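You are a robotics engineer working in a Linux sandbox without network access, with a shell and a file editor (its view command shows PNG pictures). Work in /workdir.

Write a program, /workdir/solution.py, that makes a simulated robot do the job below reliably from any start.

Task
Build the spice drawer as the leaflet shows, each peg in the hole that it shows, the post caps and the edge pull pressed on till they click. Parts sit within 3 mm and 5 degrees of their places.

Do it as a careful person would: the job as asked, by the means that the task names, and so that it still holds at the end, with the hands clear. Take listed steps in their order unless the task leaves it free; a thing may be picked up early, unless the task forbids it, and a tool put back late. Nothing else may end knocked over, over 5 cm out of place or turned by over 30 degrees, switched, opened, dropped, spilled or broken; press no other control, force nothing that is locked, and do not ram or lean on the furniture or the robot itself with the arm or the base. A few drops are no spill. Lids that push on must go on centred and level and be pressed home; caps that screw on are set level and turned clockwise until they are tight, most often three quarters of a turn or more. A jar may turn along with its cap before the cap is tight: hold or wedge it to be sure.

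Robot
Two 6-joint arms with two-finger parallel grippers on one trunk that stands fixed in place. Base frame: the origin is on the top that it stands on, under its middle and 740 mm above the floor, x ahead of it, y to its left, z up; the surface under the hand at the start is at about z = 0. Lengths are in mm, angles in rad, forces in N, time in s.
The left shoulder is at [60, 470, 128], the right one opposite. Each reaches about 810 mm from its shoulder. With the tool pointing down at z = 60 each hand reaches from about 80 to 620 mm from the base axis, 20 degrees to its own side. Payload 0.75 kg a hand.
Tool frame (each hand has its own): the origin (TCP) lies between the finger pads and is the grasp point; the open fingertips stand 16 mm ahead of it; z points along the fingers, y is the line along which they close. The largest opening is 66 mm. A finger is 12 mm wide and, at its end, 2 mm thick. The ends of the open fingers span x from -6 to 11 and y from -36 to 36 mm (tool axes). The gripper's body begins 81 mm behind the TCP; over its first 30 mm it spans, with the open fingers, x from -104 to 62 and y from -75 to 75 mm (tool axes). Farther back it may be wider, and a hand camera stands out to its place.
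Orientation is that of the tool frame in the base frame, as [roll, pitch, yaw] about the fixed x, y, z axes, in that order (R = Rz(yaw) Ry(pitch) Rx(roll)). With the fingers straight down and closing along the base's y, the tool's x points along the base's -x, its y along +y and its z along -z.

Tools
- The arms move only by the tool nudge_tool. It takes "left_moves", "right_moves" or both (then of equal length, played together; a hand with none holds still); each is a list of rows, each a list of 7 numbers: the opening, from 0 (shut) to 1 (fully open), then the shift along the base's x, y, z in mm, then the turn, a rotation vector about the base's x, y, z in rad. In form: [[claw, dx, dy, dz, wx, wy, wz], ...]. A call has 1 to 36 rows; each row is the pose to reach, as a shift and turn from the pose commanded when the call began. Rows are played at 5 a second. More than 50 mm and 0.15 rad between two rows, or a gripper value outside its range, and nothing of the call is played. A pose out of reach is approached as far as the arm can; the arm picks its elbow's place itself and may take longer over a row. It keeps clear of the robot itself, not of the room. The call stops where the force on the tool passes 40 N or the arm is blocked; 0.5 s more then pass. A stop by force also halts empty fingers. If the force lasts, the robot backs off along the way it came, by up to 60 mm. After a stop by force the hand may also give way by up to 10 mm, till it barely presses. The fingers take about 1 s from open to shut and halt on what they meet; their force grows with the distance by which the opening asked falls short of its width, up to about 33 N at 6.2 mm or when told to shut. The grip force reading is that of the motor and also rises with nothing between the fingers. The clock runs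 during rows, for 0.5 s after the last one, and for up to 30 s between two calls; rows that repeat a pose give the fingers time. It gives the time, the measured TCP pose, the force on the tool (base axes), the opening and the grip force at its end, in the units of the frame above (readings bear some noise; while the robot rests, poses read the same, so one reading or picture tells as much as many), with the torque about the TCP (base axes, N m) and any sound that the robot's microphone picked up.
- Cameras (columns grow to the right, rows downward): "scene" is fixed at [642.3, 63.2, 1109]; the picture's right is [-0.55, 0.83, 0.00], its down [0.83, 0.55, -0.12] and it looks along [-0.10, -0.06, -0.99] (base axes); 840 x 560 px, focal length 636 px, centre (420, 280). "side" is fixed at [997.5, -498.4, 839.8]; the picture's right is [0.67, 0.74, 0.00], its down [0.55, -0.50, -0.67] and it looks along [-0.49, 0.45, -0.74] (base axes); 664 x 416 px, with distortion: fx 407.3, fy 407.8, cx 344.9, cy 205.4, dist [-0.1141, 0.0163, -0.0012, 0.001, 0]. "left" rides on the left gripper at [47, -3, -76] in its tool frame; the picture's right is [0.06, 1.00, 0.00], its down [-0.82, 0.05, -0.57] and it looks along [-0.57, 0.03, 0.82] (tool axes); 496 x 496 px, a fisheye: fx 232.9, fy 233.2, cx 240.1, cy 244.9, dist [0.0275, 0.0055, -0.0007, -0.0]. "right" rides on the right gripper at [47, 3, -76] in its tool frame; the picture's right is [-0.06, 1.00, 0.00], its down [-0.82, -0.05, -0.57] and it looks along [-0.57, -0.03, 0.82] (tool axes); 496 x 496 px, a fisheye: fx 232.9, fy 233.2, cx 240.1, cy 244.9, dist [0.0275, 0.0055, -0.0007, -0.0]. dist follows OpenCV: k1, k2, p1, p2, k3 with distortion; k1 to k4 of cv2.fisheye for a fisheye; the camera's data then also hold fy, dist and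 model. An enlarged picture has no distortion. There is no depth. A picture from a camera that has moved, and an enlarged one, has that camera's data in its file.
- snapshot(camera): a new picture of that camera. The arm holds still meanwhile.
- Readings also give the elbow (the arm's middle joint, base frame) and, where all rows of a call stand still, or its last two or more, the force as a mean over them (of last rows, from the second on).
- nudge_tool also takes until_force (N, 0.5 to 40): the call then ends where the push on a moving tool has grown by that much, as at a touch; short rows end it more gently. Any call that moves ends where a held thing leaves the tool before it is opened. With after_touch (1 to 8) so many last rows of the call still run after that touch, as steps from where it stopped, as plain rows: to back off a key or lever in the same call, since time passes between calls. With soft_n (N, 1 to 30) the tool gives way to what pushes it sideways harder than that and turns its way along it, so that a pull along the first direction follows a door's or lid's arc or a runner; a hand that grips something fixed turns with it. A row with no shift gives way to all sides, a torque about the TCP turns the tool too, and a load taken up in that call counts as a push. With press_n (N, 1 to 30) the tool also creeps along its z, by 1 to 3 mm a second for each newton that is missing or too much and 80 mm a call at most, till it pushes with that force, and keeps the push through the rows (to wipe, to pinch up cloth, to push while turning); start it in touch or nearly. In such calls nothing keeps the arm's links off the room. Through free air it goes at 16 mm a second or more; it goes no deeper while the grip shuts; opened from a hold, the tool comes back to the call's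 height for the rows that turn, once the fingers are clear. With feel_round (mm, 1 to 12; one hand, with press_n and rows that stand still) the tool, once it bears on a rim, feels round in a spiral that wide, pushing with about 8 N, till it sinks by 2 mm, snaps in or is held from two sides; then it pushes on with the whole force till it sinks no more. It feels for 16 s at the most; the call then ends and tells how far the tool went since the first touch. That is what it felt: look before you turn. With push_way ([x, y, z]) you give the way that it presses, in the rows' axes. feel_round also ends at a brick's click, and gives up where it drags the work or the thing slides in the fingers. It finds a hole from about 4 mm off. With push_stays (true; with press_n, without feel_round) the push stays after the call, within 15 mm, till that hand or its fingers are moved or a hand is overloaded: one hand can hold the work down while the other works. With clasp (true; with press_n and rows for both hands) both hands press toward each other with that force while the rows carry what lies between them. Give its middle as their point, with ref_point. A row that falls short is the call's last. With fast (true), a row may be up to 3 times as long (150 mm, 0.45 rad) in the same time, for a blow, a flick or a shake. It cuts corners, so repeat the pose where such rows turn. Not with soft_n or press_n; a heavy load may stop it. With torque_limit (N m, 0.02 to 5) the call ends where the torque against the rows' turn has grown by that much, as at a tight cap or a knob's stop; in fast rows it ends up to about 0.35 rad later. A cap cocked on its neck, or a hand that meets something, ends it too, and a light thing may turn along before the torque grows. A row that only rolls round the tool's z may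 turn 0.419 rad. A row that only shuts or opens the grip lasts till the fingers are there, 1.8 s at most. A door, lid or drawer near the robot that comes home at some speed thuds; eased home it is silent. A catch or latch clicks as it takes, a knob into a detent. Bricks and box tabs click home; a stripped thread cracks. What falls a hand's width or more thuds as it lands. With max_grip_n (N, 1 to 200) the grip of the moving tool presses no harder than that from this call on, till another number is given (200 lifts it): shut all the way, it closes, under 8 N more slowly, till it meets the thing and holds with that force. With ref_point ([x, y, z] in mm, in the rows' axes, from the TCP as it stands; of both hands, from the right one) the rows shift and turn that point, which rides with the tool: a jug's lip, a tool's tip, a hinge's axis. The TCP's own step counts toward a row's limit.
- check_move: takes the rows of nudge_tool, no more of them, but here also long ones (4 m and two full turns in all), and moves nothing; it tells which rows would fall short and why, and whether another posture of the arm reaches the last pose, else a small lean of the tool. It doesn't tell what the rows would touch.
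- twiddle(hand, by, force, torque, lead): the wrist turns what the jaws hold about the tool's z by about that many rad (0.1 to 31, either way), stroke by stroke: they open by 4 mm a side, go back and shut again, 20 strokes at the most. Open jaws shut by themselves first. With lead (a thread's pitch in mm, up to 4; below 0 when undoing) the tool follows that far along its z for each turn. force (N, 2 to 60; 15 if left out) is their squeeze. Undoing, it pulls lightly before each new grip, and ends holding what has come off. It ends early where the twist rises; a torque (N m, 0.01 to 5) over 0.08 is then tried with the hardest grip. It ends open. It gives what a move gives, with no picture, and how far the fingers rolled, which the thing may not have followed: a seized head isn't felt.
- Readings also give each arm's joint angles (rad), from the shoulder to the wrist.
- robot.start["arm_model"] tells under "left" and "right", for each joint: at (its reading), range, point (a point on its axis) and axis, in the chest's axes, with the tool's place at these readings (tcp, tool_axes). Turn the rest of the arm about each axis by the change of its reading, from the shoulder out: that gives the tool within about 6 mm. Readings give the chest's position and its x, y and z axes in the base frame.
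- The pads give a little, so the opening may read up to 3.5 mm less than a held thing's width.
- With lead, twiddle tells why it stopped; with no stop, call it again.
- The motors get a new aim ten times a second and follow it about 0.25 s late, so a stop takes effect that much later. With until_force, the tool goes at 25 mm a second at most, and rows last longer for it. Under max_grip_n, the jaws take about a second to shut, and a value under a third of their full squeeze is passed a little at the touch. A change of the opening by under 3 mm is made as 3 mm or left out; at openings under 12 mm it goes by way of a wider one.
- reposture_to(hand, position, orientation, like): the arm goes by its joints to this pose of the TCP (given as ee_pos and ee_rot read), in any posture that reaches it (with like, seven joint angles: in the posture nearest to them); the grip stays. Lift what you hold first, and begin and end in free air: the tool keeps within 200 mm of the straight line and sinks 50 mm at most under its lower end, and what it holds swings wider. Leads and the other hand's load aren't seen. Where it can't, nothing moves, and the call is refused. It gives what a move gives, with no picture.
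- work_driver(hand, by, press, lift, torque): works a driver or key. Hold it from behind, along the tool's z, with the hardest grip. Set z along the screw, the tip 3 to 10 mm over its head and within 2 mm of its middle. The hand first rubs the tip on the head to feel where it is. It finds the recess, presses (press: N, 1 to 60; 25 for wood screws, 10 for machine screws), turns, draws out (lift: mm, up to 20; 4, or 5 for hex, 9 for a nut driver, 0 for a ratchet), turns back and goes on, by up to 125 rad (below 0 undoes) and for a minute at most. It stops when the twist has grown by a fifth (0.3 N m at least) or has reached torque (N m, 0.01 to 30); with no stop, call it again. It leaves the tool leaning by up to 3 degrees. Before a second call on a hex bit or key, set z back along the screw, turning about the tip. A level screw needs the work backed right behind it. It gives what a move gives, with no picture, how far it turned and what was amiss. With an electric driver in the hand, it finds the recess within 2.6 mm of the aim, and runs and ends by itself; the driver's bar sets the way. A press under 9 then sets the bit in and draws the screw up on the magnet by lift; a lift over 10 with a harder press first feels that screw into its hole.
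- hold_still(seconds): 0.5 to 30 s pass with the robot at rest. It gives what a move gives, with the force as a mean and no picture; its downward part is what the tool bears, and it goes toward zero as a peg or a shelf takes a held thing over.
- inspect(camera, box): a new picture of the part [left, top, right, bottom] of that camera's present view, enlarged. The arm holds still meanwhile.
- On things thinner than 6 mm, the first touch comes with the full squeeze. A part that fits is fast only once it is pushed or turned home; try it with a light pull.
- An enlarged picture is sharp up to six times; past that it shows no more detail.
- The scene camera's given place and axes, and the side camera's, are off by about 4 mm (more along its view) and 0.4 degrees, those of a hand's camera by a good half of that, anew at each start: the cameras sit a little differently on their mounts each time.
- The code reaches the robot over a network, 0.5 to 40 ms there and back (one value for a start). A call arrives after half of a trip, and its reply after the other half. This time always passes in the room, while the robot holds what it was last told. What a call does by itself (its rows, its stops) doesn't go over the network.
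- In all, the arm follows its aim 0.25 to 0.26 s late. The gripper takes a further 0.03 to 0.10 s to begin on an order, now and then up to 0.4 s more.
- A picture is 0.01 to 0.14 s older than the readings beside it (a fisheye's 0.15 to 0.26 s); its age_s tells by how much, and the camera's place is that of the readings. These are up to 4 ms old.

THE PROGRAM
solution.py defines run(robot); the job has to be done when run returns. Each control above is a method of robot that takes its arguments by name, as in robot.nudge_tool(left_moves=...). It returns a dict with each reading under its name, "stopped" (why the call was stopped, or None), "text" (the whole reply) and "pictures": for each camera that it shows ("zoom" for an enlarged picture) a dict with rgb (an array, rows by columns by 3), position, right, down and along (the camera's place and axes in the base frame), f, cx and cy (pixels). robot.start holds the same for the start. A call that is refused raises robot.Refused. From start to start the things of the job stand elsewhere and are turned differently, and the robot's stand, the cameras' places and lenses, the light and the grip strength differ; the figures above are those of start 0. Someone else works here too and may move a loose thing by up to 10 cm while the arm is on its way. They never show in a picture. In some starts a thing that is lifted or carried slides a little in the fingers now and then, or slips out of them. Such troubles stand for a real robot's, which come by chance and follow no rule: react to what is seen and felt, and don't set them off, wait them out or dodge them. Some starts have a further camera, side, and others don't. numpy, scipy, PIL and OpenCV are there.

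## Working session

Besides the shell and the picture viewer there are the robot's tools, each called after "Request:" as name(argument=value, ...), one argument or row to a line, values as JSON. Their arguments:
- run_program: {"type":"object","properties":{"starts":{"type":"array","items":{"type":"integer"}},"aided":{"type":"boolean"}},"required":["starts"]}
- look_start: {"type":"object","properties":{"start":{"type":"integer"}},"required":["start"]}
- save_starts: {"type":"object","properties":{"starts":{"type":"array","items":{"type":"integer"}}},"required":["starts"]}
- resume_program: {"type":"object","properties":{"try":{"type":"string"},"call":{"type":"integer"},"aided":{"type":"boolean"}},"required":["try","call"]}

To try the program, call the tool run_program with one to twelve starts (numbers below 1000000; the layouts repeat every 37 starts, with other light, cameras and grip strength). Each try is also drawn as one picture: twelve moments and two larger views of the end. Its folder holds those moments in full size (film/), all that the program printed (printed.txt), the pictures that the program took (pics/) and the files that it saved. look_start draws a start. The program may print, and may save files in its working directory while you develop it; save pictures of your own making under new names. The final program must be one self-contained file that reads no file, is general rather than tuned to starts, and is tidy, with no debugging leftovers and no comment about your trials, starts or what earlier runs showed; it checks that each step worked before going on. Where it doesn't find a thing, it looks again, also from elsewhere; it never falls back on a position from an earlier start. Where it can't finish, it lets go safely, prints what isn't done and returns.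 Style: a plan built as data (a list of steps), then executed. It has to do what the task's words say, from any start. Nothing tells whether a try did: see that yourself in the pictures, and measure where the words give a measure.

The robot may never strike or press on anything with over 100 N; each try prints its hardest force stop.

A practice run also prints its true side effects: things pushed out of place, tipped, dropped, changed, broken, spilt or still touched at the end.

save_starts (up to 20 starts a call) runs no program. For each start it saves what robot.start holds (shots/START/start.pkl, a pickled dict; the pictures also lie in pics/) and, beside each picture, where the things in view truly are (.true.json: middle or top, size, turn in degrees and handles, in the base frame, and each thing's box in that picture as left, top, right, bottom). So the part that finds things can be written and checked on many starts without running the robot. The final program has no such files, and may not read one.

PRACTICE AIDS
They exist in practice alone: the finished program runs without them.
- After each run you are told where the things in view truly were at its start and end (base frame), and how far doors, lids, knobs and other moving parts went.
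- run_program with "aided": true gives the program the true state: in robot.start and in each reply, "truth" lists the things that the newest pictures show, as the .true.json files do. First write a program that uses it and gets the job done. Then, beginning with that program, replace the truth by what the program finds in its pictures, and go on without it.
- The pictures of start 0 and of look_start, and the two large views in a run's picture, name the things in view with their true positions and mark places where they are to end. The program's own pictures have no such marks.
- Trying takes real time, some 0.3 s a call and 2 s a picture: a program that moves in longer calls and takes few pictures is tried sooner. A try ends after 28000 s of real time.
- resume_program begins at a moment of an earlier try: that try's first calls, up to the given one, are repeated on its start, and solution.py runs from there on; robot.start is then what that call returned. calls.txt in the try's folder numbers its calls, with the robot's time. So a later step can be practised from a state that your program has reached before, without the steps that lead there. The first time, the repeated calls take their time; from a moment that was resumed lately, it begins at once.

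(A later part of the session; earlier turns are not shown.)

View /workdir/v/a.jpg

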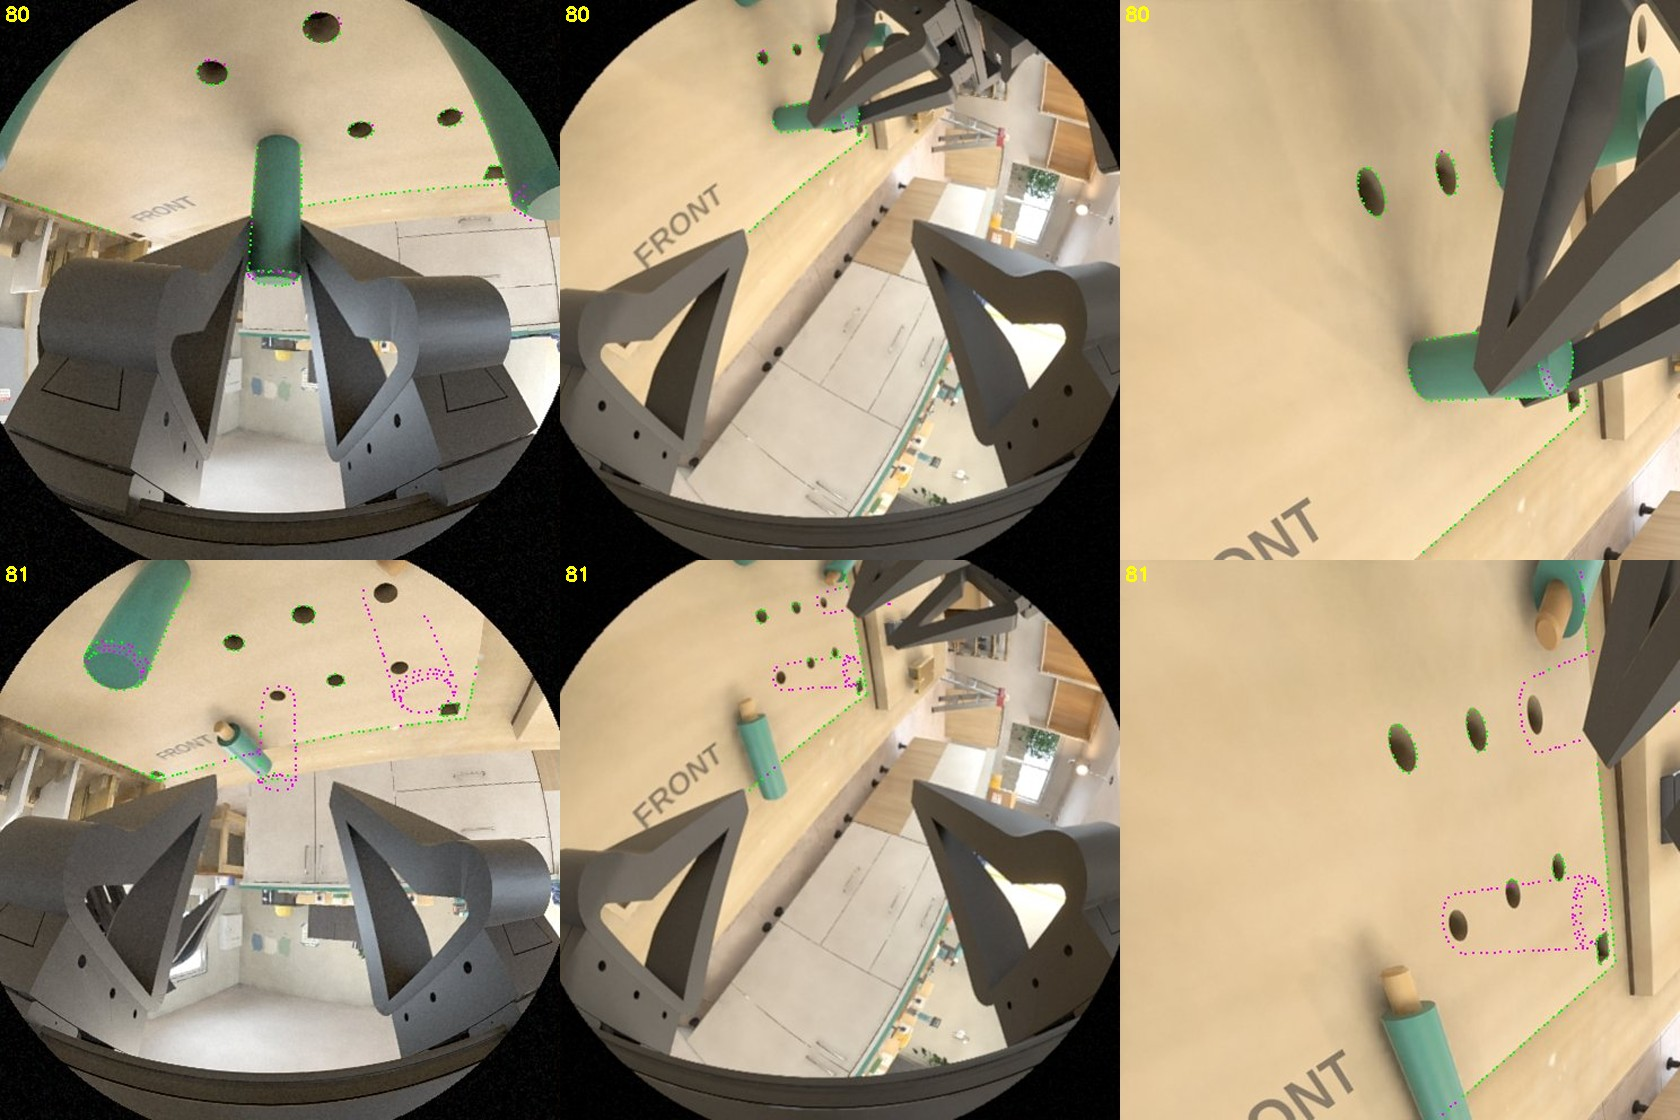

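```bash
cd /workdir && wc -l src/*.py && cat bd.sh t.sh f.sh && ls
```

```text
   259 src/arm.py
    98 src/cam.py
   198 src/carry.py
   252 src/cell.py
    79 src/devhooks.py
   125 src/find.py
   214 src/fit.py
   161 src/geo.py
   127 src/kinds.py
   119 src/main.py
   151 src/plan.py
   211 src/shapes.py
   222 src/survey.py
   487 src/work.py
  2703 total
#!/bin/bash
# dev build: bd.sh RUNFILE [RESUME_PKL] [LAST]
cd /workdir; { cat src/{geo,cam,shapes,fit,find,kinds,plan,arm,cell,survey,carry,work,main,devhooks}.py; echo "RESUME='$2'; LAST=${3:-99}"; cat exp/$1.py; } > solution.py; python3 -m py_compile solution.py
#!/bin/bash
# t.sh RUN CALL [before] [width]: the log lines that lead up to the trouble at that call
grep -v "above\|fit scene\|follow\|   miss" /workdir/runs/$1/log.txt | grep -B ${3:-14} -A ${5:-0} "TROUBLE.*call $2\$" | sed -E 's/ cam[lr] \[[^]]*\]//g; s/ +/ /g; s/\[ /[/g; s/\. / /g; s/\.\]/]/g; s/ \]/]/g' | cut -c1-${4:-170}
#!/bin/bash
sed -n "/^STEP $2 /,/^== checkpoint/p" /workdir/runs/$1/log.txt | grep -v "above\|fit scene\|follow\|   miss" | sed -E 's/ +/ /g; s/\[ /[/g; s/\. / /g; s/\.\]/]/g; s/ \]/]/g' | cut -c1-${3:-170}
__pycache__
b.sh
bd.sh
be.sh
big.py
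caps.py
caps2.py
crop.py
dev.py
dims.py
e1.py
exp
f.sh
last
lg.sh
mont.py
pics
pk.py
py
rp.py
runs
see.py
shots
solution.py
src
src_027
src_033
src_035
src_036
src_037
src_040
start0
sub.py
t.sh
t1.py
t2.py
t3.py
t4.py
v
```

```bash
cd /workdir && cat src/geo.py src/cam.py src/shapes.py src/kinds.py
```

```text
import itertools
from dataclasses import dataclass

import cv2
import numpy as np
from scipy.spatial.transform import Rotation

# ---------------------------------------------------------------- poses (4 x 4 matrices; most helpers also take stacks)

UP = np.array([0.0, 0.0, 1.0])
DEG = np.pi / 180
SAME = np.eye(4)


def norm(v):
    return np.linalg.norm(v, axis=-1)


def unit(v):
    return np.asarray(v, float) / max(norm(v), 1e-9)


def ramp(value, low, high):
    return np.clip((value - low) / (high - low), 0, 1)


def turn(vector):
    return cv2.Rodrigues(np.asarray(vector, float))[0]


def turn_vector(R):
    return Rotation.from_matrix(R).as_rotvec()


def pose(p=(0, 0, 0), R=np.eye(3)):
    T = np.zeros(np.broadcast_shapes(np.shape(p)[:-1], np.shape(R)[:-2]) + (4, 4))
    T[..., :3, :3], T[..., :3, 3], T[..., 3, 3] = R, p, 1
    return T


def about(axis, angle):
    i, j = (axis + 1) % 3, (axis + 2) % 3
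    T = np.tile(SAME, np.shape(angle) + (1, 1))
    T[..., i, i] = T[..., j, j] = np.cos(angle)
    T[..., j, i], T[..., i, j] = np.sin(angle), -np.sin(angle)
    return T


def rot_x(angle):
    return about(0, angle)


def rot_y(angle):
    return about(1, angle)


def rot_z(angle):
    return about(2, angle)


def at(x, y, z=0.0, degrees=0.0):
    return pose((x, y, z)) @ rot_z(degrees * DEG)


def inv(T):
    R = np.swapaxes(T[..., :3, :3], -1, -2)
    return pose(-(R @ T[..., :3, 3:])[..., 0], R)


def squared_up(T):
    u, _, vt = np.linalg.svd(T[:3, :3])
    return pose(T[:3, 3], u @ vt)


def apply(T, points):
    return np.asarray(points, float) @ T[:3, :3].T + T[:3, 3]


def shifted(T, d):
    return pose(T[..., :3, 3] + d, T[..., :3, :3])


def turned_about(T, point, vector):
    return pose(point) @ pose(R=turn(vector)) @ pose(-np.asarray(point)) @ T


def small_pose(d):
    return pose(d[:3], turn(d[3:]))


def as_vector(T):
    return np.r_[T[:3, 3], turn_vector(T[:3, :3])]


def yaw_of(T):
    return np.arctan2(T[1, 0], T[0, 0])


def gap(A, B):
    """Distance and angle between two poses."""
    return norm(A[:3, 3] - B[:3, 3]), norm(turn_vector(A[:3, :3].T @ B[:3, :3]))


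def blend(A, B, s):
    w = turn_vector(B[:3, :3] @ A[:3, :3].T)
    return pose(A[:3, 3] + s * (B[:3, 3] - A[:3, 3]), turn(s * w) @ A[:3, :3])


def tool_pose(point, heading, pitch):
    """The tool at a point, leaning from straight down by pitch so that it points along heading."""
    return pose(point) @ rot_z(heading) @ rot_y(np.pi - np.asarray(pitch))


# ---------------------------------------------------------------- arm kinematics

SIDE = {"left": 1, "right": -1}
SHOULDER = {hand: np.array([60.0, 470.0 * side, 128.0]) for hand, side in SIDE.items()}
UPPER_ARM, FOREARM, HAND_LENGTH, ELBOW_SET = np.hypot(300, 59.55), 300.0, 199.7, np.arctan2(59.55, 300)
JOINT_LOW = np.array([-3.0, -1.75, 0.25, -3.0, 0.05, -3.0])
JOINT_HIGH = np.array([3.0, 1.2, 3.05, 3.0, 2.15, 3.0])


def arm_frames(shoulder, q):
    """The frames of the six joints; the last is that of the tool."""
    waist = pose(shoulder) @ rot_z(q[..., 0])
    upper = waist @ rot_y(q[..., 1] + ELBOW_SET)
    elbow = upper @ at(0, 0, UPPER_ARM) @ rot_y(q[..., 2] - ELBOW_SET)
    fore = elbow @ at(0, 0, FOREARM) @ rot_z(q[..., 3])
    wrist = fore @ rot_y(q[..., 4])
    return waist, upper, elbow, fore, wrist, wrist @ at(0, 0, HAND_LENGTH) @ rot_z(q[..., 5])


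def forward(shoulder, q):
    return arm_frames(shoulder, q)[-1]


def joints(shoulder, T):
    """Joint angles for a tool pose, with the wrist bent downward; a pose too far away gives the straight arm."""
    d = T[..., :3, 3] - HAND_LENGTH * T[..., :3, 2] - shoulder
    waist = np.arctan2(d[..., 1], d[..., 0])
    bend = np.arccos(np.clip((norm(d) ** 2 - UPPER_ARM ** 2 - FOREARM ** 2) / (2 * UPPER_ARM * FOREARM), -1, 1))
    upper = np.arctan2(norm(d[..., :2]), d[..., 2]) - np.arctan2(FOREARM * np.sin(bend), UPPER_ARM + FOREARM * np.cos(bend))
    W = rot_y(-upper - bend) @ rot_z(-waist) @ T
    return np.stack([waist, upper - ELBOW_SET, bend + ELBOW_SET, np.arctan2(W[..., 1, 2], W[..., 0, 2]),
                     np.arccos(np.clip(W[..., 2, 2], -1, 1)), np.arctan2(W[..., 2, 1], -W[..., 2, 0])], -1)


def awkwardness(q):
    """Grows as a posture nears the straight arm, the straight wrist or a joint's stop; infinite where it is of no use."""
    room = np.stack([q[..., 2] - 0.6, 2.95 - q[..., 2], 1.15 - q[..., 1], q[..., 1] + 1.5, q[..., 4] - 0.3, 2.07 - q[..., 4],
                     (2.4 - np.abs(q[..., 3])) / 3, 2.9 - np.abs(q[..., 5]), 1.9 - np.abs(q[..., 0])], -1)
    cost = (ramp(room, np.array([0.5, 0.3, 0.2, 0.3, 0.5, 0.2, 0.5, 0.3, 0.3]), 0) ** 2 * [4, 2, 1, 1, 2, 1, 2, 1, 1]).sum(-1)
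    return np.where(room.min(-1) > 0, cost, np.inf)


def jacobian(q):
    """Shift and turn of the tool, in base axes, for each joint."""
    frames = arm_frames(np.zeros(3), q)
    tip = frames[-1][:3, 3]
    axes = [F[:3, k] for F, k in zip(frames, (2, 1, 1, 2, 1, 2))]
    return np.array([np.r_[np.cross(a, tip - F[:3, 3]), a] for a, F in zip(axes, frames)]).T


# ---------------------------------------------------------------- pictures

class View:
    """One picture with its lens; T is the pose given for the named camera (x right, y down, z ahead)."""

    def __init__(self, camera, picture):
        self.camera = camera
        self.rgb = np.ascontiguousarray(picture["rgb"][..., :3])
        self.f, self.cx, self.cy = picture["f"], picture["cx"], picture["cy"]
        self.fy = picture.get("fy", self.f)
        self.fisheye = picture.get("model") == "fisheye"
        self.dist = np.asarray(picture["dist"], float) if "dist" in picture else None
        self.T = squared_up(pose(picture["position"], np.array([picture[k] for k in ("right", "down", "along")], float).T))
        self.height, self.width = self.rgb.shape[:2]
        self.cache = {}

    def project(self, X):
        """Pixel indices of points given in the camera's frame."""
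        X = np.asarray(X, float)
        if self.fisheye:
            r = np.maximum(np.hypot(X[..., 0], X[..., 1]), 1e-9)
            a = np.arctan2(r, X[..., 2])
            k = self.dist
            s = a * (1 + a ** 2 * (k[0] + a ** 2 * (k[1] + a ** 2 * (k[2] + a ** 2 * k[3])))) / r
            x, y = X[..., 0] * s, X[..., 1] * s
        else:
            z = np.maximum(X[..., 2], 1e-3)
            x, y = X[..., 0] / z, X[..., 1] / z
            if self.dist is not None:
                k1, k2, p1, p2, k3 = self.dist
                r2 = np.minimum(x * x + y * y, 2.0)
                s = 1 + r2 * (k1 + r2 * (k2 + r2 * k3))
                x, y = x * s + 2 * p1 * x * y + p2 * (r2 + 2 * x * x), y * s + p1 * (r2 + 2 * y * y) + 2 * p2 * x * y
        return np.stack([self.f * x + self.cx - 0.5, self.fy * y + self.cy - 0.5], -1)

    def rays(self, uv):
        """Directions, in the camera's frame, of pixel indices."""
        uv = np.asarray(uv, float)
        x, y = (uv[..., 0] + 0.5 - self.cx) / self.f, (uv[..., 1] + 0.5 - self.cy) / self.fy
        if not self.fisheye:
            return np.stack([x, y, np.ones_like(x)], -1)
        r = np.maximum(np.hypot(x, y), 1e-9)
        a, k = r.copy(), self.dist
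        for _ in range(6):
            a = r / (1 + a ** 2 * (k[0] + a ** 2 * (k[1] + a ** 2 * (k[2] + a ** 2 * k[3]))))
        return np.stack([x / r * np.sin(a), y / r * np.sin(a), np.cos(a)], -1)

    def inside(self, uv, margin=0):
        ok = ((uv[..., 0] >= margin) & (uv[..., 0] <= self.width - 1 - margin)
              & (uv[..., 1] >= margin) & (uv[..., 1] <= self.height - 1 - margin))
        if self.fisheye:
            ok &= np.hypot(uv[..., 0] - self.cx, uv[..., 1] - self.cy) < 1.04 * self.f - margin
        return ok

    def smooth(self, sigma):
        """The picture blurred, on a scale on which steps in dark and in light parts weigh alike."""
        if sigma not in self.cache:
            self.cache[sigma] = cv2.GaussianBlur(np.log(self.rgb.astype(np.float32) + 25), (0, 0), sigma)
        return self.cache[sigma]

    @property
    def tint(self):
        """Red and blue against green, and lightness, all as logarithms."""
        if "tint" not in self.cache:
            light = np.log(cv2.GaussianBlur(self.rgb, (0, 0), 0.8).astype(np.float32) + 4)
            self.cache["tint"] = np.stack([light[..., 0] - light[..., 1], light[..., 2] - light[..., 1], light[..., 1]], -1)
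        return self.cache["tint"]

    def on_level(self, camera, uv, z):
        """The point at height z that a pixel shows."""
        ray = camera[:3, :3] @ self.rays(uv)
        return camera[:3, 3] + ray * (z - camera[2, 3]) / min(ray[2], -1e-6)

    def box_round(self, camera, points, most=6.0):
        """The box to enlarge so as to see the points."""
        uv = self.project(apply(inv(camera), points))
        size = np.array([self.width, self.height], float)
        half = size / 2 * np.clip(1.15 * (np.ptp(uv, axis=0) / size).max(), 1 / most, 1)
        middle = np.clip((uv.min(0) + uv.max(0)) / 2, half, size - half)
        return np.r_[middle - half, middle + half]


def sample(image, uv):
    """Values of an image at pixel indices of any shape."""
    flat = np.asarray(uv, np.float32).reshape(-1, 2)
    count = len(flat)
    flat = np.vstack([flat, np.zeros((-count % 512 or (512 if count == 0 else 0), 2), np.float32)]).reshape(-1, 512, 2)
    out = cv2.remap(image, flat, None, cv2.INTER_LINEAR, borderMode=cv2.BORDER_REPLICATE)
    return out.reshape((-1,) + image.shape[2:])[:count].reshape(np.shape(uv)[:-1] + image.shape[2:])


def plan_view(view, camera, frame, xs, ys, z=0.0):
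    """The plane at height z of a frame as a map: rows follow xs, columns follow ys."""
    grid = np.stack(np.broadcast_arrays(xs[:, None], ys[None, :], z), -1)
    uv = view.project(apply(inv(camera) @ frame, grid))
    return sample(view.rgb, uv), view.inside(uv)


# ---------------------------------------------------------------- shapes

def box(x0, x1, y0, y1, z0, z1):
    return [[min(x0, x1), min(y0, y1), min(z0, z1)], [max(x0, x1), max(y0, y1), max(z0, z1)]]


def square(half, z0, z1, x=0.0, y=0.0):
    return box(x - half, x + half, y - half, y + half, z0, z1)


def corners_of(b):
    return np.array([(x, y, z) for x in np.array(b)[:, 0] for y in np.array(b)[:, 1] for z in np.array(b)[:, 2]])


def around(point, size):
    return np.asarray(point) + corners_of(square(size, -size, size))


class Blocks:
    """Boxes in space, for clearance: their poses (in a stack of n, or stacks of such) and half sizes."""

    def __init__(self, T, half):
        self.T, self.half = T, half

    @classmethod
    def of(cls, boxes, margin=0.0):
        boxes = np.array(boxes, float).reshape(-1, 2, 3)
        return cls(pose(boxes.mean(1)), (boxes[:, 1] - boxes[:, 0]) / 2 + margin)

    @classmethod
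    def joined(cls, parts):
        return cls(np.concatenate([p.T for p in parts], -3), np.concatenate([p.half for p in parts]))

    def at(self, T, margin=0.0):
        return Blocks(T[..., None, :, :] @ self.T, self.half + margin)

    def clearance(self, fixed, most=10.0):
        """For each stack, the least distance to the fixed blocks (a lower bound, counted up to most)."""
        stacks = self.T.reshape((-1, len(self.half), 4, 4))
        least, back, radius = np.full(len(stacks), most), inv(fixed.T), norm(self.half)
        for first in range(0, len(stacks), 200):
            T = stacks[first:first + 200]
            centres = (T[..., :, 3].reshape(-1, 4) @ back[:, :3].reshape(-1, 4).T).reshape(len(T), len(radius), -1, 3)
            k, i, j = np.nonzero(norm(np.maximum(np.abs(centres) - fixed.half, 0)) < radius[:, None] + most)
            R, t, a, b = back[j, :3, :3] @ T[k, i, :3, :3], centres[k, i, j], fixed.half[j], self.half[i]
            A, one, two = np.abs(R), [1, 2, 0], [2, 0, 1]
            faces = np.maximum((np.abs(t) - a - (A * b[:, None]).sum(2)).max(1),
                               (np.abs((R * t[..., None]).sum(1)) - b - (A * a[..., None]).sum(1)).max(1))
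            edges = (np.abs(t[:, two, None] * R[:, one] - t[:, one, None] * R[:, two]) - a[:, one, None] * A[:, two]
                     - a[:, two, None] * A[:, one] - b[:, None, one] * A[..., two] - b[:, None, two] * A[..., one] - 1e-3)
            np.minimum.at(least, first + k, np.maximum(faces, (edges / np.sqrt(1 + 1e-9 - R ** 2)).max((1, 2))))
        return least.reshape(self.T.shape[:-3])


@dataclass
class Edges:
    """Points on edges: their directions and spacing, and how far from the sharp corner a rounded edge shows."""
    points: np.ndarray
    directions: np.ndarray
    spacing: np.ndarray
    inset: np.ndarray


class Shape:
    """A solid of boxes, each with its edges rounded by a radius, and of upright rods (radius, z0, z1),
    with round (x, y, z, r) and square (x, y, z, half) holes. Edges below floor are left out."""

    def __init__(self, boxes=(), rods=(), round_holes=(), square_holes=(), rounding=0.0, spacing=1.0, floor=-np.inf):
        self.boxes, self.rods = np.array(boxes, float).reshape(-1, 2, 3), list(rods)
        self.spacing, self.floor = spacing, floor
        lines = list(self._box_edges(np.broadcast_to(rounding, len(self.boxes))))
        for x, y, z, r in list(round_holes) + [(0, 0, z, r) for r, z0, z1 in rods for z in (z0, z1)]:
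            a = np.arange(0, 2 * np.pi, min(spacing / r, 0.4))
            lines.append((np.c_[x + r * np.cos(a), y + r * np.sin(a), z + 0 * a], np.c_[np.cos(a), np.sin(a), 0 * a], UP, 0.0))
        for (x, y, z, h), R in itertools.product(square_holes, rot_z(np.arange(4) * np.pi / 2)[:, :3, :3]):
            t = np.linspace(-0.8 * h, 0.8 * h, max(5, int(2 * h / spacing)))
            lines.append((np.c_[t, h + 0 * t, 0 * t] @ R.T + [x, y, z], -R[:, 1], UP, 0.0))
        rows = np.vstack([np.hstack([np.broadcast_to(column, line[0].shape) for column in line]) for line in lines])
        rows = rows[rows[:, 2] > floor].reshape(-1, 4, 3)
        self.points, self.faces, self.rounding = rows[:, 0], rows[:, 1:3], rows[:, 3]
        self.directions = np.cross(rows[:, 1], rows[:, 2])
        solids = np.array(list(self.boxes) + [square(r, z0, z1) for r, z0, z1 in rods])
        self.blocks, self.bounds = Blocks.of(solids), np.array([solids.min((0, 1)), solids.max((0, 1))])
        ring = np.exp(1j * np.arange(12) * np.pi / 6)
        self.hulls = [corners_of(b) for b in self.boxes]
        self.hulls += [np.array([(r * p.real, r * p.imag, z) for p in ring for z in (z0, z1)]) for r, z0, z1 in rods]
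        self.corners, self.middle = np.vstack(self.hulls), self.bounds.mean(0)
        self.weight = 7e-6 * np.prod(2 * self.blocks.half, 1).sum()

    def contains(self, P):
        inside = ((P[:, None] > self.boxes[:, 0]) & (P[:, None] < self.boxes[:, 1])).all(2).any(1)
        for r, z0, z1 in self.rods:
            inside |= (np.hypot(P[:, 0], P[:, 1]) < r) & (P[:, 2] > z0) & (P[:, 2] < z1)
        return inside

    def _box_edges(self, roundings):
        """For each edge of each box: its points that stand out, the normals of its two faces, and its radius."""
        E = np.eye(3)
        for (corners, radius), k, a, b in itertools.product(zip(self.boxes, roundings), range(3), (0, 1), (0, 1)):
            i, j = (k + 1) % 3, (k + 2) % 3
            count = max(1, int((corners[1, k] - corners[0, k]) / self.spacing))
            t = corners[0, k] + (np.arange(count) + 0.5) / count * (corners[1, k] - corners[0, k])
            P = t[:, None] * E[k] + corners[a, i] * E[i] + corners[b, j] * E[j]
            filled = sum(self.contains(P + 0.02 * (s * E[i] + u * E[j])).astype(int) for s in (-1, 1) for u in (-1, 1))
            yield P[filled == 1], (2 * a - 1) * E[i], (2 * b - 1) * E[j], radius

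    def edges(self, eye):
        """The edges, and the rods' outlines, as seen from eye."""
        facing = np.einsum("nkj,nj->nk", self.faces, eye - self.points)
        mix = np.where((facing > 0).all(1, keepdims=True), 1.0, np.abs(facing[:, ::-1]) + 1e-9)
        inset = self.rounding * np.einsum("nk,nkj->nj", mix / norm(mix)[:, None] - 1, self.faces)
        P, D = [self.points], [self.directions]
        for r, z0, z1 in self.rods:
            z = np.arange(max(z0, self.floor) + 0.5, z1, self.spacing)
            spread = np.arccos(min(1.0, r / max(np.hypot(eye[0], eye[1]), 1e-6)))
            for a in np.arctan2(eye[1], eye[0]) + np.array([-spread, spread]):
                P.append(np.c_[r * np.cos(a) + 0 * z, r * np.sin(a) + 0 * z, z])
                D.append(np.tile(UP, (len(z), 1)))
        P, D = np.vstack(P), np.vstack(D)
        return Edges(P, D, np.full(len(P), self.spacing), np.vstack([inset, np.zeros((len(P) - len(inset), 3))]))

    def hides(self, eye, P):
        """Which points the shape hides from eye; a box with the eye inside it hides nothing."""
        d = P - eye
        d[np.abs(d) < 1e-9] = 1e-9
        hidden = np.zeros(len(P), bool)

        def crosses(boxes, d):
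            a, b = (boxes[None, :, 0] + 0.03 - eye) / d[:, None], (boxes[None, :, 1] - 0.03 - eye) / d[:, None]
            return (np.maximum(np.minimum(a, b).max(2), 0) < np.minimum(np.maximum(a, b).min(2), 1)).any(1)

        near = crosses(self.bounds[None], d)
        d = d[near]
        if len(d):
            hit = crosses(self.boxes[((eye < self.boxes[:, 0]) | (eye > self.boxes[:, 1])).any(1)], d)
            for r, z0, z1 in self.rods:
                a, b = (d[:, :2] ** 2).sum(1), d[:, :2] @ eye[:2]
                root = np.sqrt(np.maximum(b * b - a * (eye[:2] @ eye[:2] - (r - 0.05) ** 2), 0))
                s, u = (z0 + 0.03 - eye[2]) / d[:, 2], (z1 - 0.03 - eye[2]) / d[:, 2]
                hit |= np.maximum((-b - root) / a, np.maximum(np.minimum(s, u), 0)) < np.minimum((-b + root) / a, np.minimum(np.maximum(s, u), 1))
            hidden[near] = hit
        return hidden


class Group:
    """Shapes that move as one, each at its pose in the group's frame."""

    def __init__(self, members):
        self.members = [(shape, T, inv(T)) for shape, T in members]
        self.hulls = [apply(T, hull) for shape, T in members for hull in shape.hulls]
        self.corners = np.vstack(self.hulls)
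        self.middle = (self.corners.min(0) + self.corners.max(0)) / 2

    def edges(self, eye):
        parts = [(T, shape.edges(apply(back, eye))) for shape, T, back in self.members]
        columns = zip(*[(apply(T, e.points), e.directions @ T[:3, :3].T, e.spacing, e.inset @ T[:3, :3].T) for T, e in parts])
        return Edges(*map(np.concatenate, columns))

    def hides(self, eye, P):
        return np.any([shape.hides(apply(back, eye), apply(back, P)) for shape, _, back in self.members], 0)


class Lines:
    """Straight edges that hide nothing."""

    def __init__(self, segments):
        self.points = np.vstack([np.linspace(a, b, int(norm(np.subtract(b, a)) / 0.5)) for a, b in segments])
        self.directions = np.vstack([np.tile(unit(np.subtract(b, a)), (int(norm(np.subtract(b, a)) / 0.5), 1)) for a, b in segments])

    def edges(self, eye):
        return Edges(self.points, self.directions, np.full(len(self.points), 0.5), 0 * self.points)

    def hides(self, eye, P):
        return np.zeros(len(P), bool)


def panel(length, height, ribs=()):
    return Shape([box(-length / 2, length / 2, -3, 3, 0, height)] + rib_pairs(ribs, 3))


def rib_pairs(places, face):
    return [box(x + d - 2, x + d + 2, face, face + 5, 0.5, RIB_HEIGHT) for x in places for d in (-5.5, 5.5)]


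RIB_HEIGHT, POST_HEIGHT, NOTCH_HEIGHT = 52.0, 80.0, 67.5
BOARD_TOP, TRAY_TOP, RACK_TOP = 22.0, 19.0, 9.0
SOCKETS = [(x, y) for x in (-108, 108) for y in (-128, 128)]
HOLES = [(x, y) for x in (-66, -22, 22, 66) for y in (30, 64, 98)]
TRAY_ROW = (-81, -27, 27, 81)
RACK_SLOTS = [(-150, 8.7)] + [(x, 3.6) for x in (-100, -50, 0, 50, 100)]

BOTTOM = Shape([box(-120, 120, -140, 140, -14.8, 0)], round_holes=[(x, y, 0, 4.75) for x, y in HOLES],
               square_holes=[(x, y, 0, 6.3) for x, y in SOCKETS])
TRAY = Shape([box(-135, 135, -110, 110, -14, 0)], round_holes=[(-30, y, 0, 4.75) for y in TRAY_ROW],
             square_holes=[(-100, y, 0, 6.3) for y in TRAY_ROW])
RACK = Shape([box(-175, 125, -110, 110, -9, 0)] + [box(x + s * half, x + s * (half + 8), y - 19.6, y + 19.6, 0, 19.6)
                                                    for x, half in RACK_SLOTS for y in (-75, 75) for s in (-1, 1)])
LEAFLET = Shape([box(-3, 0, -210, 210, 0, 300)], spacing=2.0)
PEG = Shape(rods=[(8.9, 0, 53.3), (7.35, 53.3, 55), (4.45, -11.2, 0)], spacing=0.5)
POST = Shape([box(-5, 11, -11, 5, 0, 80), box(-11, -5, -11, -3.5, 0, 80), box(-11, -3.5, 3.5, 11, 0, 80), box(3.5, 11, 5, 11, 0, 80),
              square(5.7, -13.7, 0)], spacing=0.5)
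CAP = Shape([square(14.25, 0.03, 4), square(14.25, -8.1, -0.03)], rounding=(1.0, 0.4), spacing=0.5)
CAP_HOLLOW = Lines([[apply(rot_z(k * np.pi / 2), (x, 11.5, -8.15)) for x in (-10, 10)] for k in range(4)])
PULL = Shape([box(x0, x1, -40, 40, z0, z1) for x0, x1, z0, z1 in [(-11.2, 11.17, 0.03, 2.6), (11.23, 29.4, 0.03, 2.6), (-11.2, -8.5, -9.8, -0.03),
                                                                  (8.5, 11.2, -9.8, -0.03), (27, 29.4, -6, -0.03)]], rounding=0.5, spacing=0.5)
FRONT = Shape([box(-116.5, 116.5, -8, 8, 0, NOTCH_HEIGHT), box(-116.5, -41, -8, 8, NOTCH_HEIGHT, 70), box(41, 116.5, -8, 8, NOTCH_HEIGHT, 70),
               box(-122.5, 122.5, -3, 3, 0, 65)] + rib_pairs([0], 8))
BACK, RIBBED, PLAIN = panel(245, 70, [0]), panel(205, 70, [-35, 35]), panel(205, 70)
LONG, SHORT = panel(204, 54, [-37.5, 32.5]), panel(121, 54)


# ---------------------------------------------------------------- the hand and the ways to hold each kind of part

FINGER_SLICES = (0, 5, 11, 18, 28, 42, 62, 97)
HAND_BODY = [box(-20, 33, -75, 75, -112, -81), box(36, 64, -18, 18, -100, -74), box(-104, -60, -25, 25, -145, -85),
             box(-30, 35, -40, 40, -225, -112)]
LINKS = [Shape(boxes, spacing=1e3) for boxes in ([square(22, 170, 300), box(-30, 80, -52, 52, 270, 330)],
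                                                 [box(-25, 25, -50, 50, -25, 55), box(-20, 20, -27, 27, 55, 200)], [box(-25, 25, -40, 40, -110, 22)])]
HAND_CAMERA = np.array([47.0, 0.0, -76.0])
PAD = np.array([(x, 0, z) for x in np.arange(-3, 8, 2.5) for z in np.arange(-5, 16, 2.5)])
PAD_MIDDLE = at(2, 0, 6)
OPEN_FINGERS = Lines([line for s in (-1, 1) for line in [((8, s * 36.6, 15), (14.7, s * 46.2, -14)), ((-4.4, s * 34.3, 14), (-11.8, s * 34.3, -30)),
                                                         ((-3, s * 34.1, 16), (5, s * 32.5, 16))]])


def finger_boxes(opening, closing=None):
    """The two tapering fingers in the tool's frame; with closing, all the room that they sweep as they shut to that width."""
    inner = (opening if closing is None else closing) / 2
    return [box(-4.2 - 0.168 * far, 7.6 + 0.24 * far, s * inner, s * (opening / 2 + min(2.5 + 0.33 * far, 26)), 16 - far, 16 - near)
            for s in (-1, 1) for near, far in zip(FINGER_SLICES, FINGER_SLICES[1:])]


def hand_blocks(opening, closing=None, margin=4.0):
    return Blocks.joined([Blocks.of(finger_boxes(opening, closing)), Blocks.of(HAND_BODY, margin)])


def link_poses(shoulder, q):
    _, upper, elbow, fore, _, _ = arm_frames(shoulder, q)
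    return upper @ rot_y(-ELBOW_SET), elbow, fore


def link_blocks(shoulder, q):
    return Blocks.joined([shape.blocks.at(T) for shape, T in zip(LINKS, link_poses(shoulder, q))])


@dataclass
class Faces:
    """Two opposite faces to grip: the middle plane (x and z of frame), its outline, and where on it the pads may lie."""
    frame: np.ndarray
    width: float
    outline: tuple
    xs: tuple
    zs: tuple
    least_cover: float = 0.55
    cost: float = 0.0
    margin: float = 4.0


class Kind:
    """A kind of thing: its shape and colour, the turns that leave it the same, its grips, the noses that go in first,
    the ways it can rest on a top, and the marks that tell one of its faces from the opposite one."""

    def __init__(self, name, shape, colour=None, faces=(), turns=1, lever=40.0, noses=((0, 0, -15),), rests=(SAME,), marks=None, margin=0.0):
        self.name, self.shape, self.colour, self.faces = name, shape, colour, faces
        self.lever, self.marks, self.margin = lever, marks, margin
        self.rests = [shifted(R, -UP * apply(R, shape.corners)[:, 2].min()) for R in rests]
        self.long = np.ptp(shape.corners, axis=0).max() > 100
        self.turns, self.noses = rot_z(np.arange(turns) * 2 * np.pi / turns), np.array(noses, float)
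        self._grips = None

    def blindness(self):
        """A cost for each grip with which the hand's camera can't see past the fingers to any of the noses."""
        back = inv(self.grips[0])
        rays = self.noses @ back[:, :3, :3].transpose(0, 2, 1) + back[:, None, :3, 3] - HAND_CAMERA
        angle = np.arctan2(-rays[..., 0], rays[..., 2]) / DEG
        return 2 * (ramp(angle, 15, 27) + ramp(angle, -12, -24)).min(1)

    @property
    def grips(self):
        """Tool poses in the part's frame, with the width of each grip and a cost for its weakness."""
        if self._grips is None:
            self._grips = [np.concatenate(column) for column in zip(*map(self._grips_on, self.faces))]
        return self._grips

    def shun(self, G):
        """Makes the grips that are like one that failed cost more."""
        grips, _, cost = self.grips
        D = inv(self.turns @ G)[:, None] @ grips
        cost += 1.5 * np.exp(-(norm(D[..., :3, 3]) / 20) ** 2 - (4 - np.einsum("...ii", D)) / 0.3 ** 2).max(0)

    def _grips_on(self, faces):
        x, z, angle, roll = (a.ravel() for a in np.meshgrid(faces.xs, faces.zs, np.arange(-180, 180, 7.5) * DEG, (0, np.pi)))
        G = pose(np.c_[x, 0 * x, z]) @ rot_y(angle) @ rot_z(roll) @ inv(PAD_MIDDLE)
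        P = G[:, None, :3, 3] + PAD @ G[:, :3, :3].transpose(0, 2, 1)
        x0, x1, z0, z1 = faces.outline
        cover = ((P[..., 0] > x0) & (P[..., 0] < x1) & (P[..., 2] > z0) & (P[..., 2] < z1)).mean(1)
        G, cover = faces.frame @ G[cover >= faces.least_cover], cover[cover >= faces.least_cover]
        hand = hand_blocks(faces.width + 20, faces.width + 1.6)
        hand.half = hand.half + np.multiply(faces.margin, (1, 0, 1))
        free = hand.at(G).clearance(self.shape.blocks, 1.0) > 0
        off_centre = norm((G @ PAD_MIDDLE)[:, :3, 3] - self.shape.middle)
        return G[free], np.full(free.sum(), faces.width), (faces.cost + 2 * (1 - cover) ** 2 + (off_centre / self.lever) ** 2)[free]


def panel_kind(name, shape, colour, turns=1, lever=60.0):
    """A panel is held by its faces; one that lies flat, by a pair of ribs or, if it is low enough, by its edges."""
    length, half, height = shape.boxes[0, 1]
    xs = np.arange(-8 * ((length - 14) // 8), length - 13, 8)
    faces = [Faces(SAME, 2 * half, (-length, length, 0, height), xs[(np.abs(xs) < 50) | (xs % 16 == 0)], (height - 20, height - 13, height - 7, 12))]
    ribs = [b for b in shape.boxes if b[1, 2] == RIB_HEIGHT]
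    for x in [rib[1, 0] + 3.5 for rib in ribs[::2]]:
        faces.append(Faces(at(x, half + 2.5) @ QUARTER, 15, (-2.5, 2.5, 0, RIB_HEIGHT), (8.5, 9.5), (27, 35, 43), 0.1, 1.0, 0.5))
    if height < 56:
        faces.append(Faces(at(0, 0, height / 2) @ LYING, height, (-length, length, -3, 3), (-24, 0, 24), (-9, 9), 0.1, 2.0, 0.5))
    return Kind(name, shape, colour, faces, turns, lever, [(-length, 0, 0), (length, 0, 0)], (SAME, LYING, inv(LYING)), Shape(ribs) if ribs else None)


QUARTER, LYING, UPSIDE_DOWN = rot_z(np.pi / 2), rot_x(np.pi / 2), rot_x(np.pi)
PEG_KIND = Kind("peg", PEG, "green", [Faces(SAME, 18, (-9, 9, 0, 55), [0], range(10, 51, 8), 0.7),
                                      Faces(SAME, 18, (-9, 9, 0, 55), (-5, 5), (26, 42), 0.55, 1.5)], turns=24, rests=(SAME, LYING))
POST_KIND = Kind("post", POST, "grey", [Faces(F, 22, (-11, 11, 0, 80), *where) for F in (SAME, QUARTER)
                                        for where in [([0], range(12, 73, 10), 0.8), ((-4, 4), (42, 62), 0.6, 1.5)]],
                 lever=50.0, rests=LYING @ rot_z(np.arange(4) * np.pi / 2))
CAP_KIND = Kind("cap", CAP, "black", [Faces(SAME, 28.5, (-14, 14, -8, 4), range(-9, 10, 3), (-2, 3, 5.5), 0.25),
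                                      Faces(SAME, 28.5, (-14, 14, -8, 4), (-14, -12, 12, 14), (-2, 1), 0.33, 1.0)],
                turns=4, lever=12.0, noses=[(0, 0, -25)], rests=(SAME, LYING, UPSIDE_DOWN), marks=CAP_HOLLOW)
PULL_KIND = Kind("edge pull", PULL, "brass", [Faces(at(9.1, 0) @ QUARTER, 40.6, (-40, 40, -6, 2.6), range(-32, 33, 8), (0, 2, 4), 0.25)],
                 noses=[(0, -40, -15), (0, 40, -15)], rests=(SAME, UPSIDE_DOWN))
FRONT_KIND = panel_kind("oak front panel", FRONT, "oak", lever=40.0)
BACK_KIND = panel_kind("back panel", BACK, "grey")
RIBBED_KIND = panel_kind("ribbed side panel", RIBBED, "grey")
PLAIN_KIND = panel_kind("plain side panel", PLAIN, "grey", turns=2)
LONG_KIND = panel_kind("long divider", LONG, "yellow")
SHORT_KIND = panel_kind("short divider", SHORT, "yellow", turns=2)
BOTTOM_KIND, TRAY_KIND, RACK_KIND = Kind("drawer bottom", BOTTOM), Kind("tray", TRAY), Kind("rack", RACK)
LEAFLET_KIND = Kind("leaflet", LEAFLET, "grey", margin=8.0)
```

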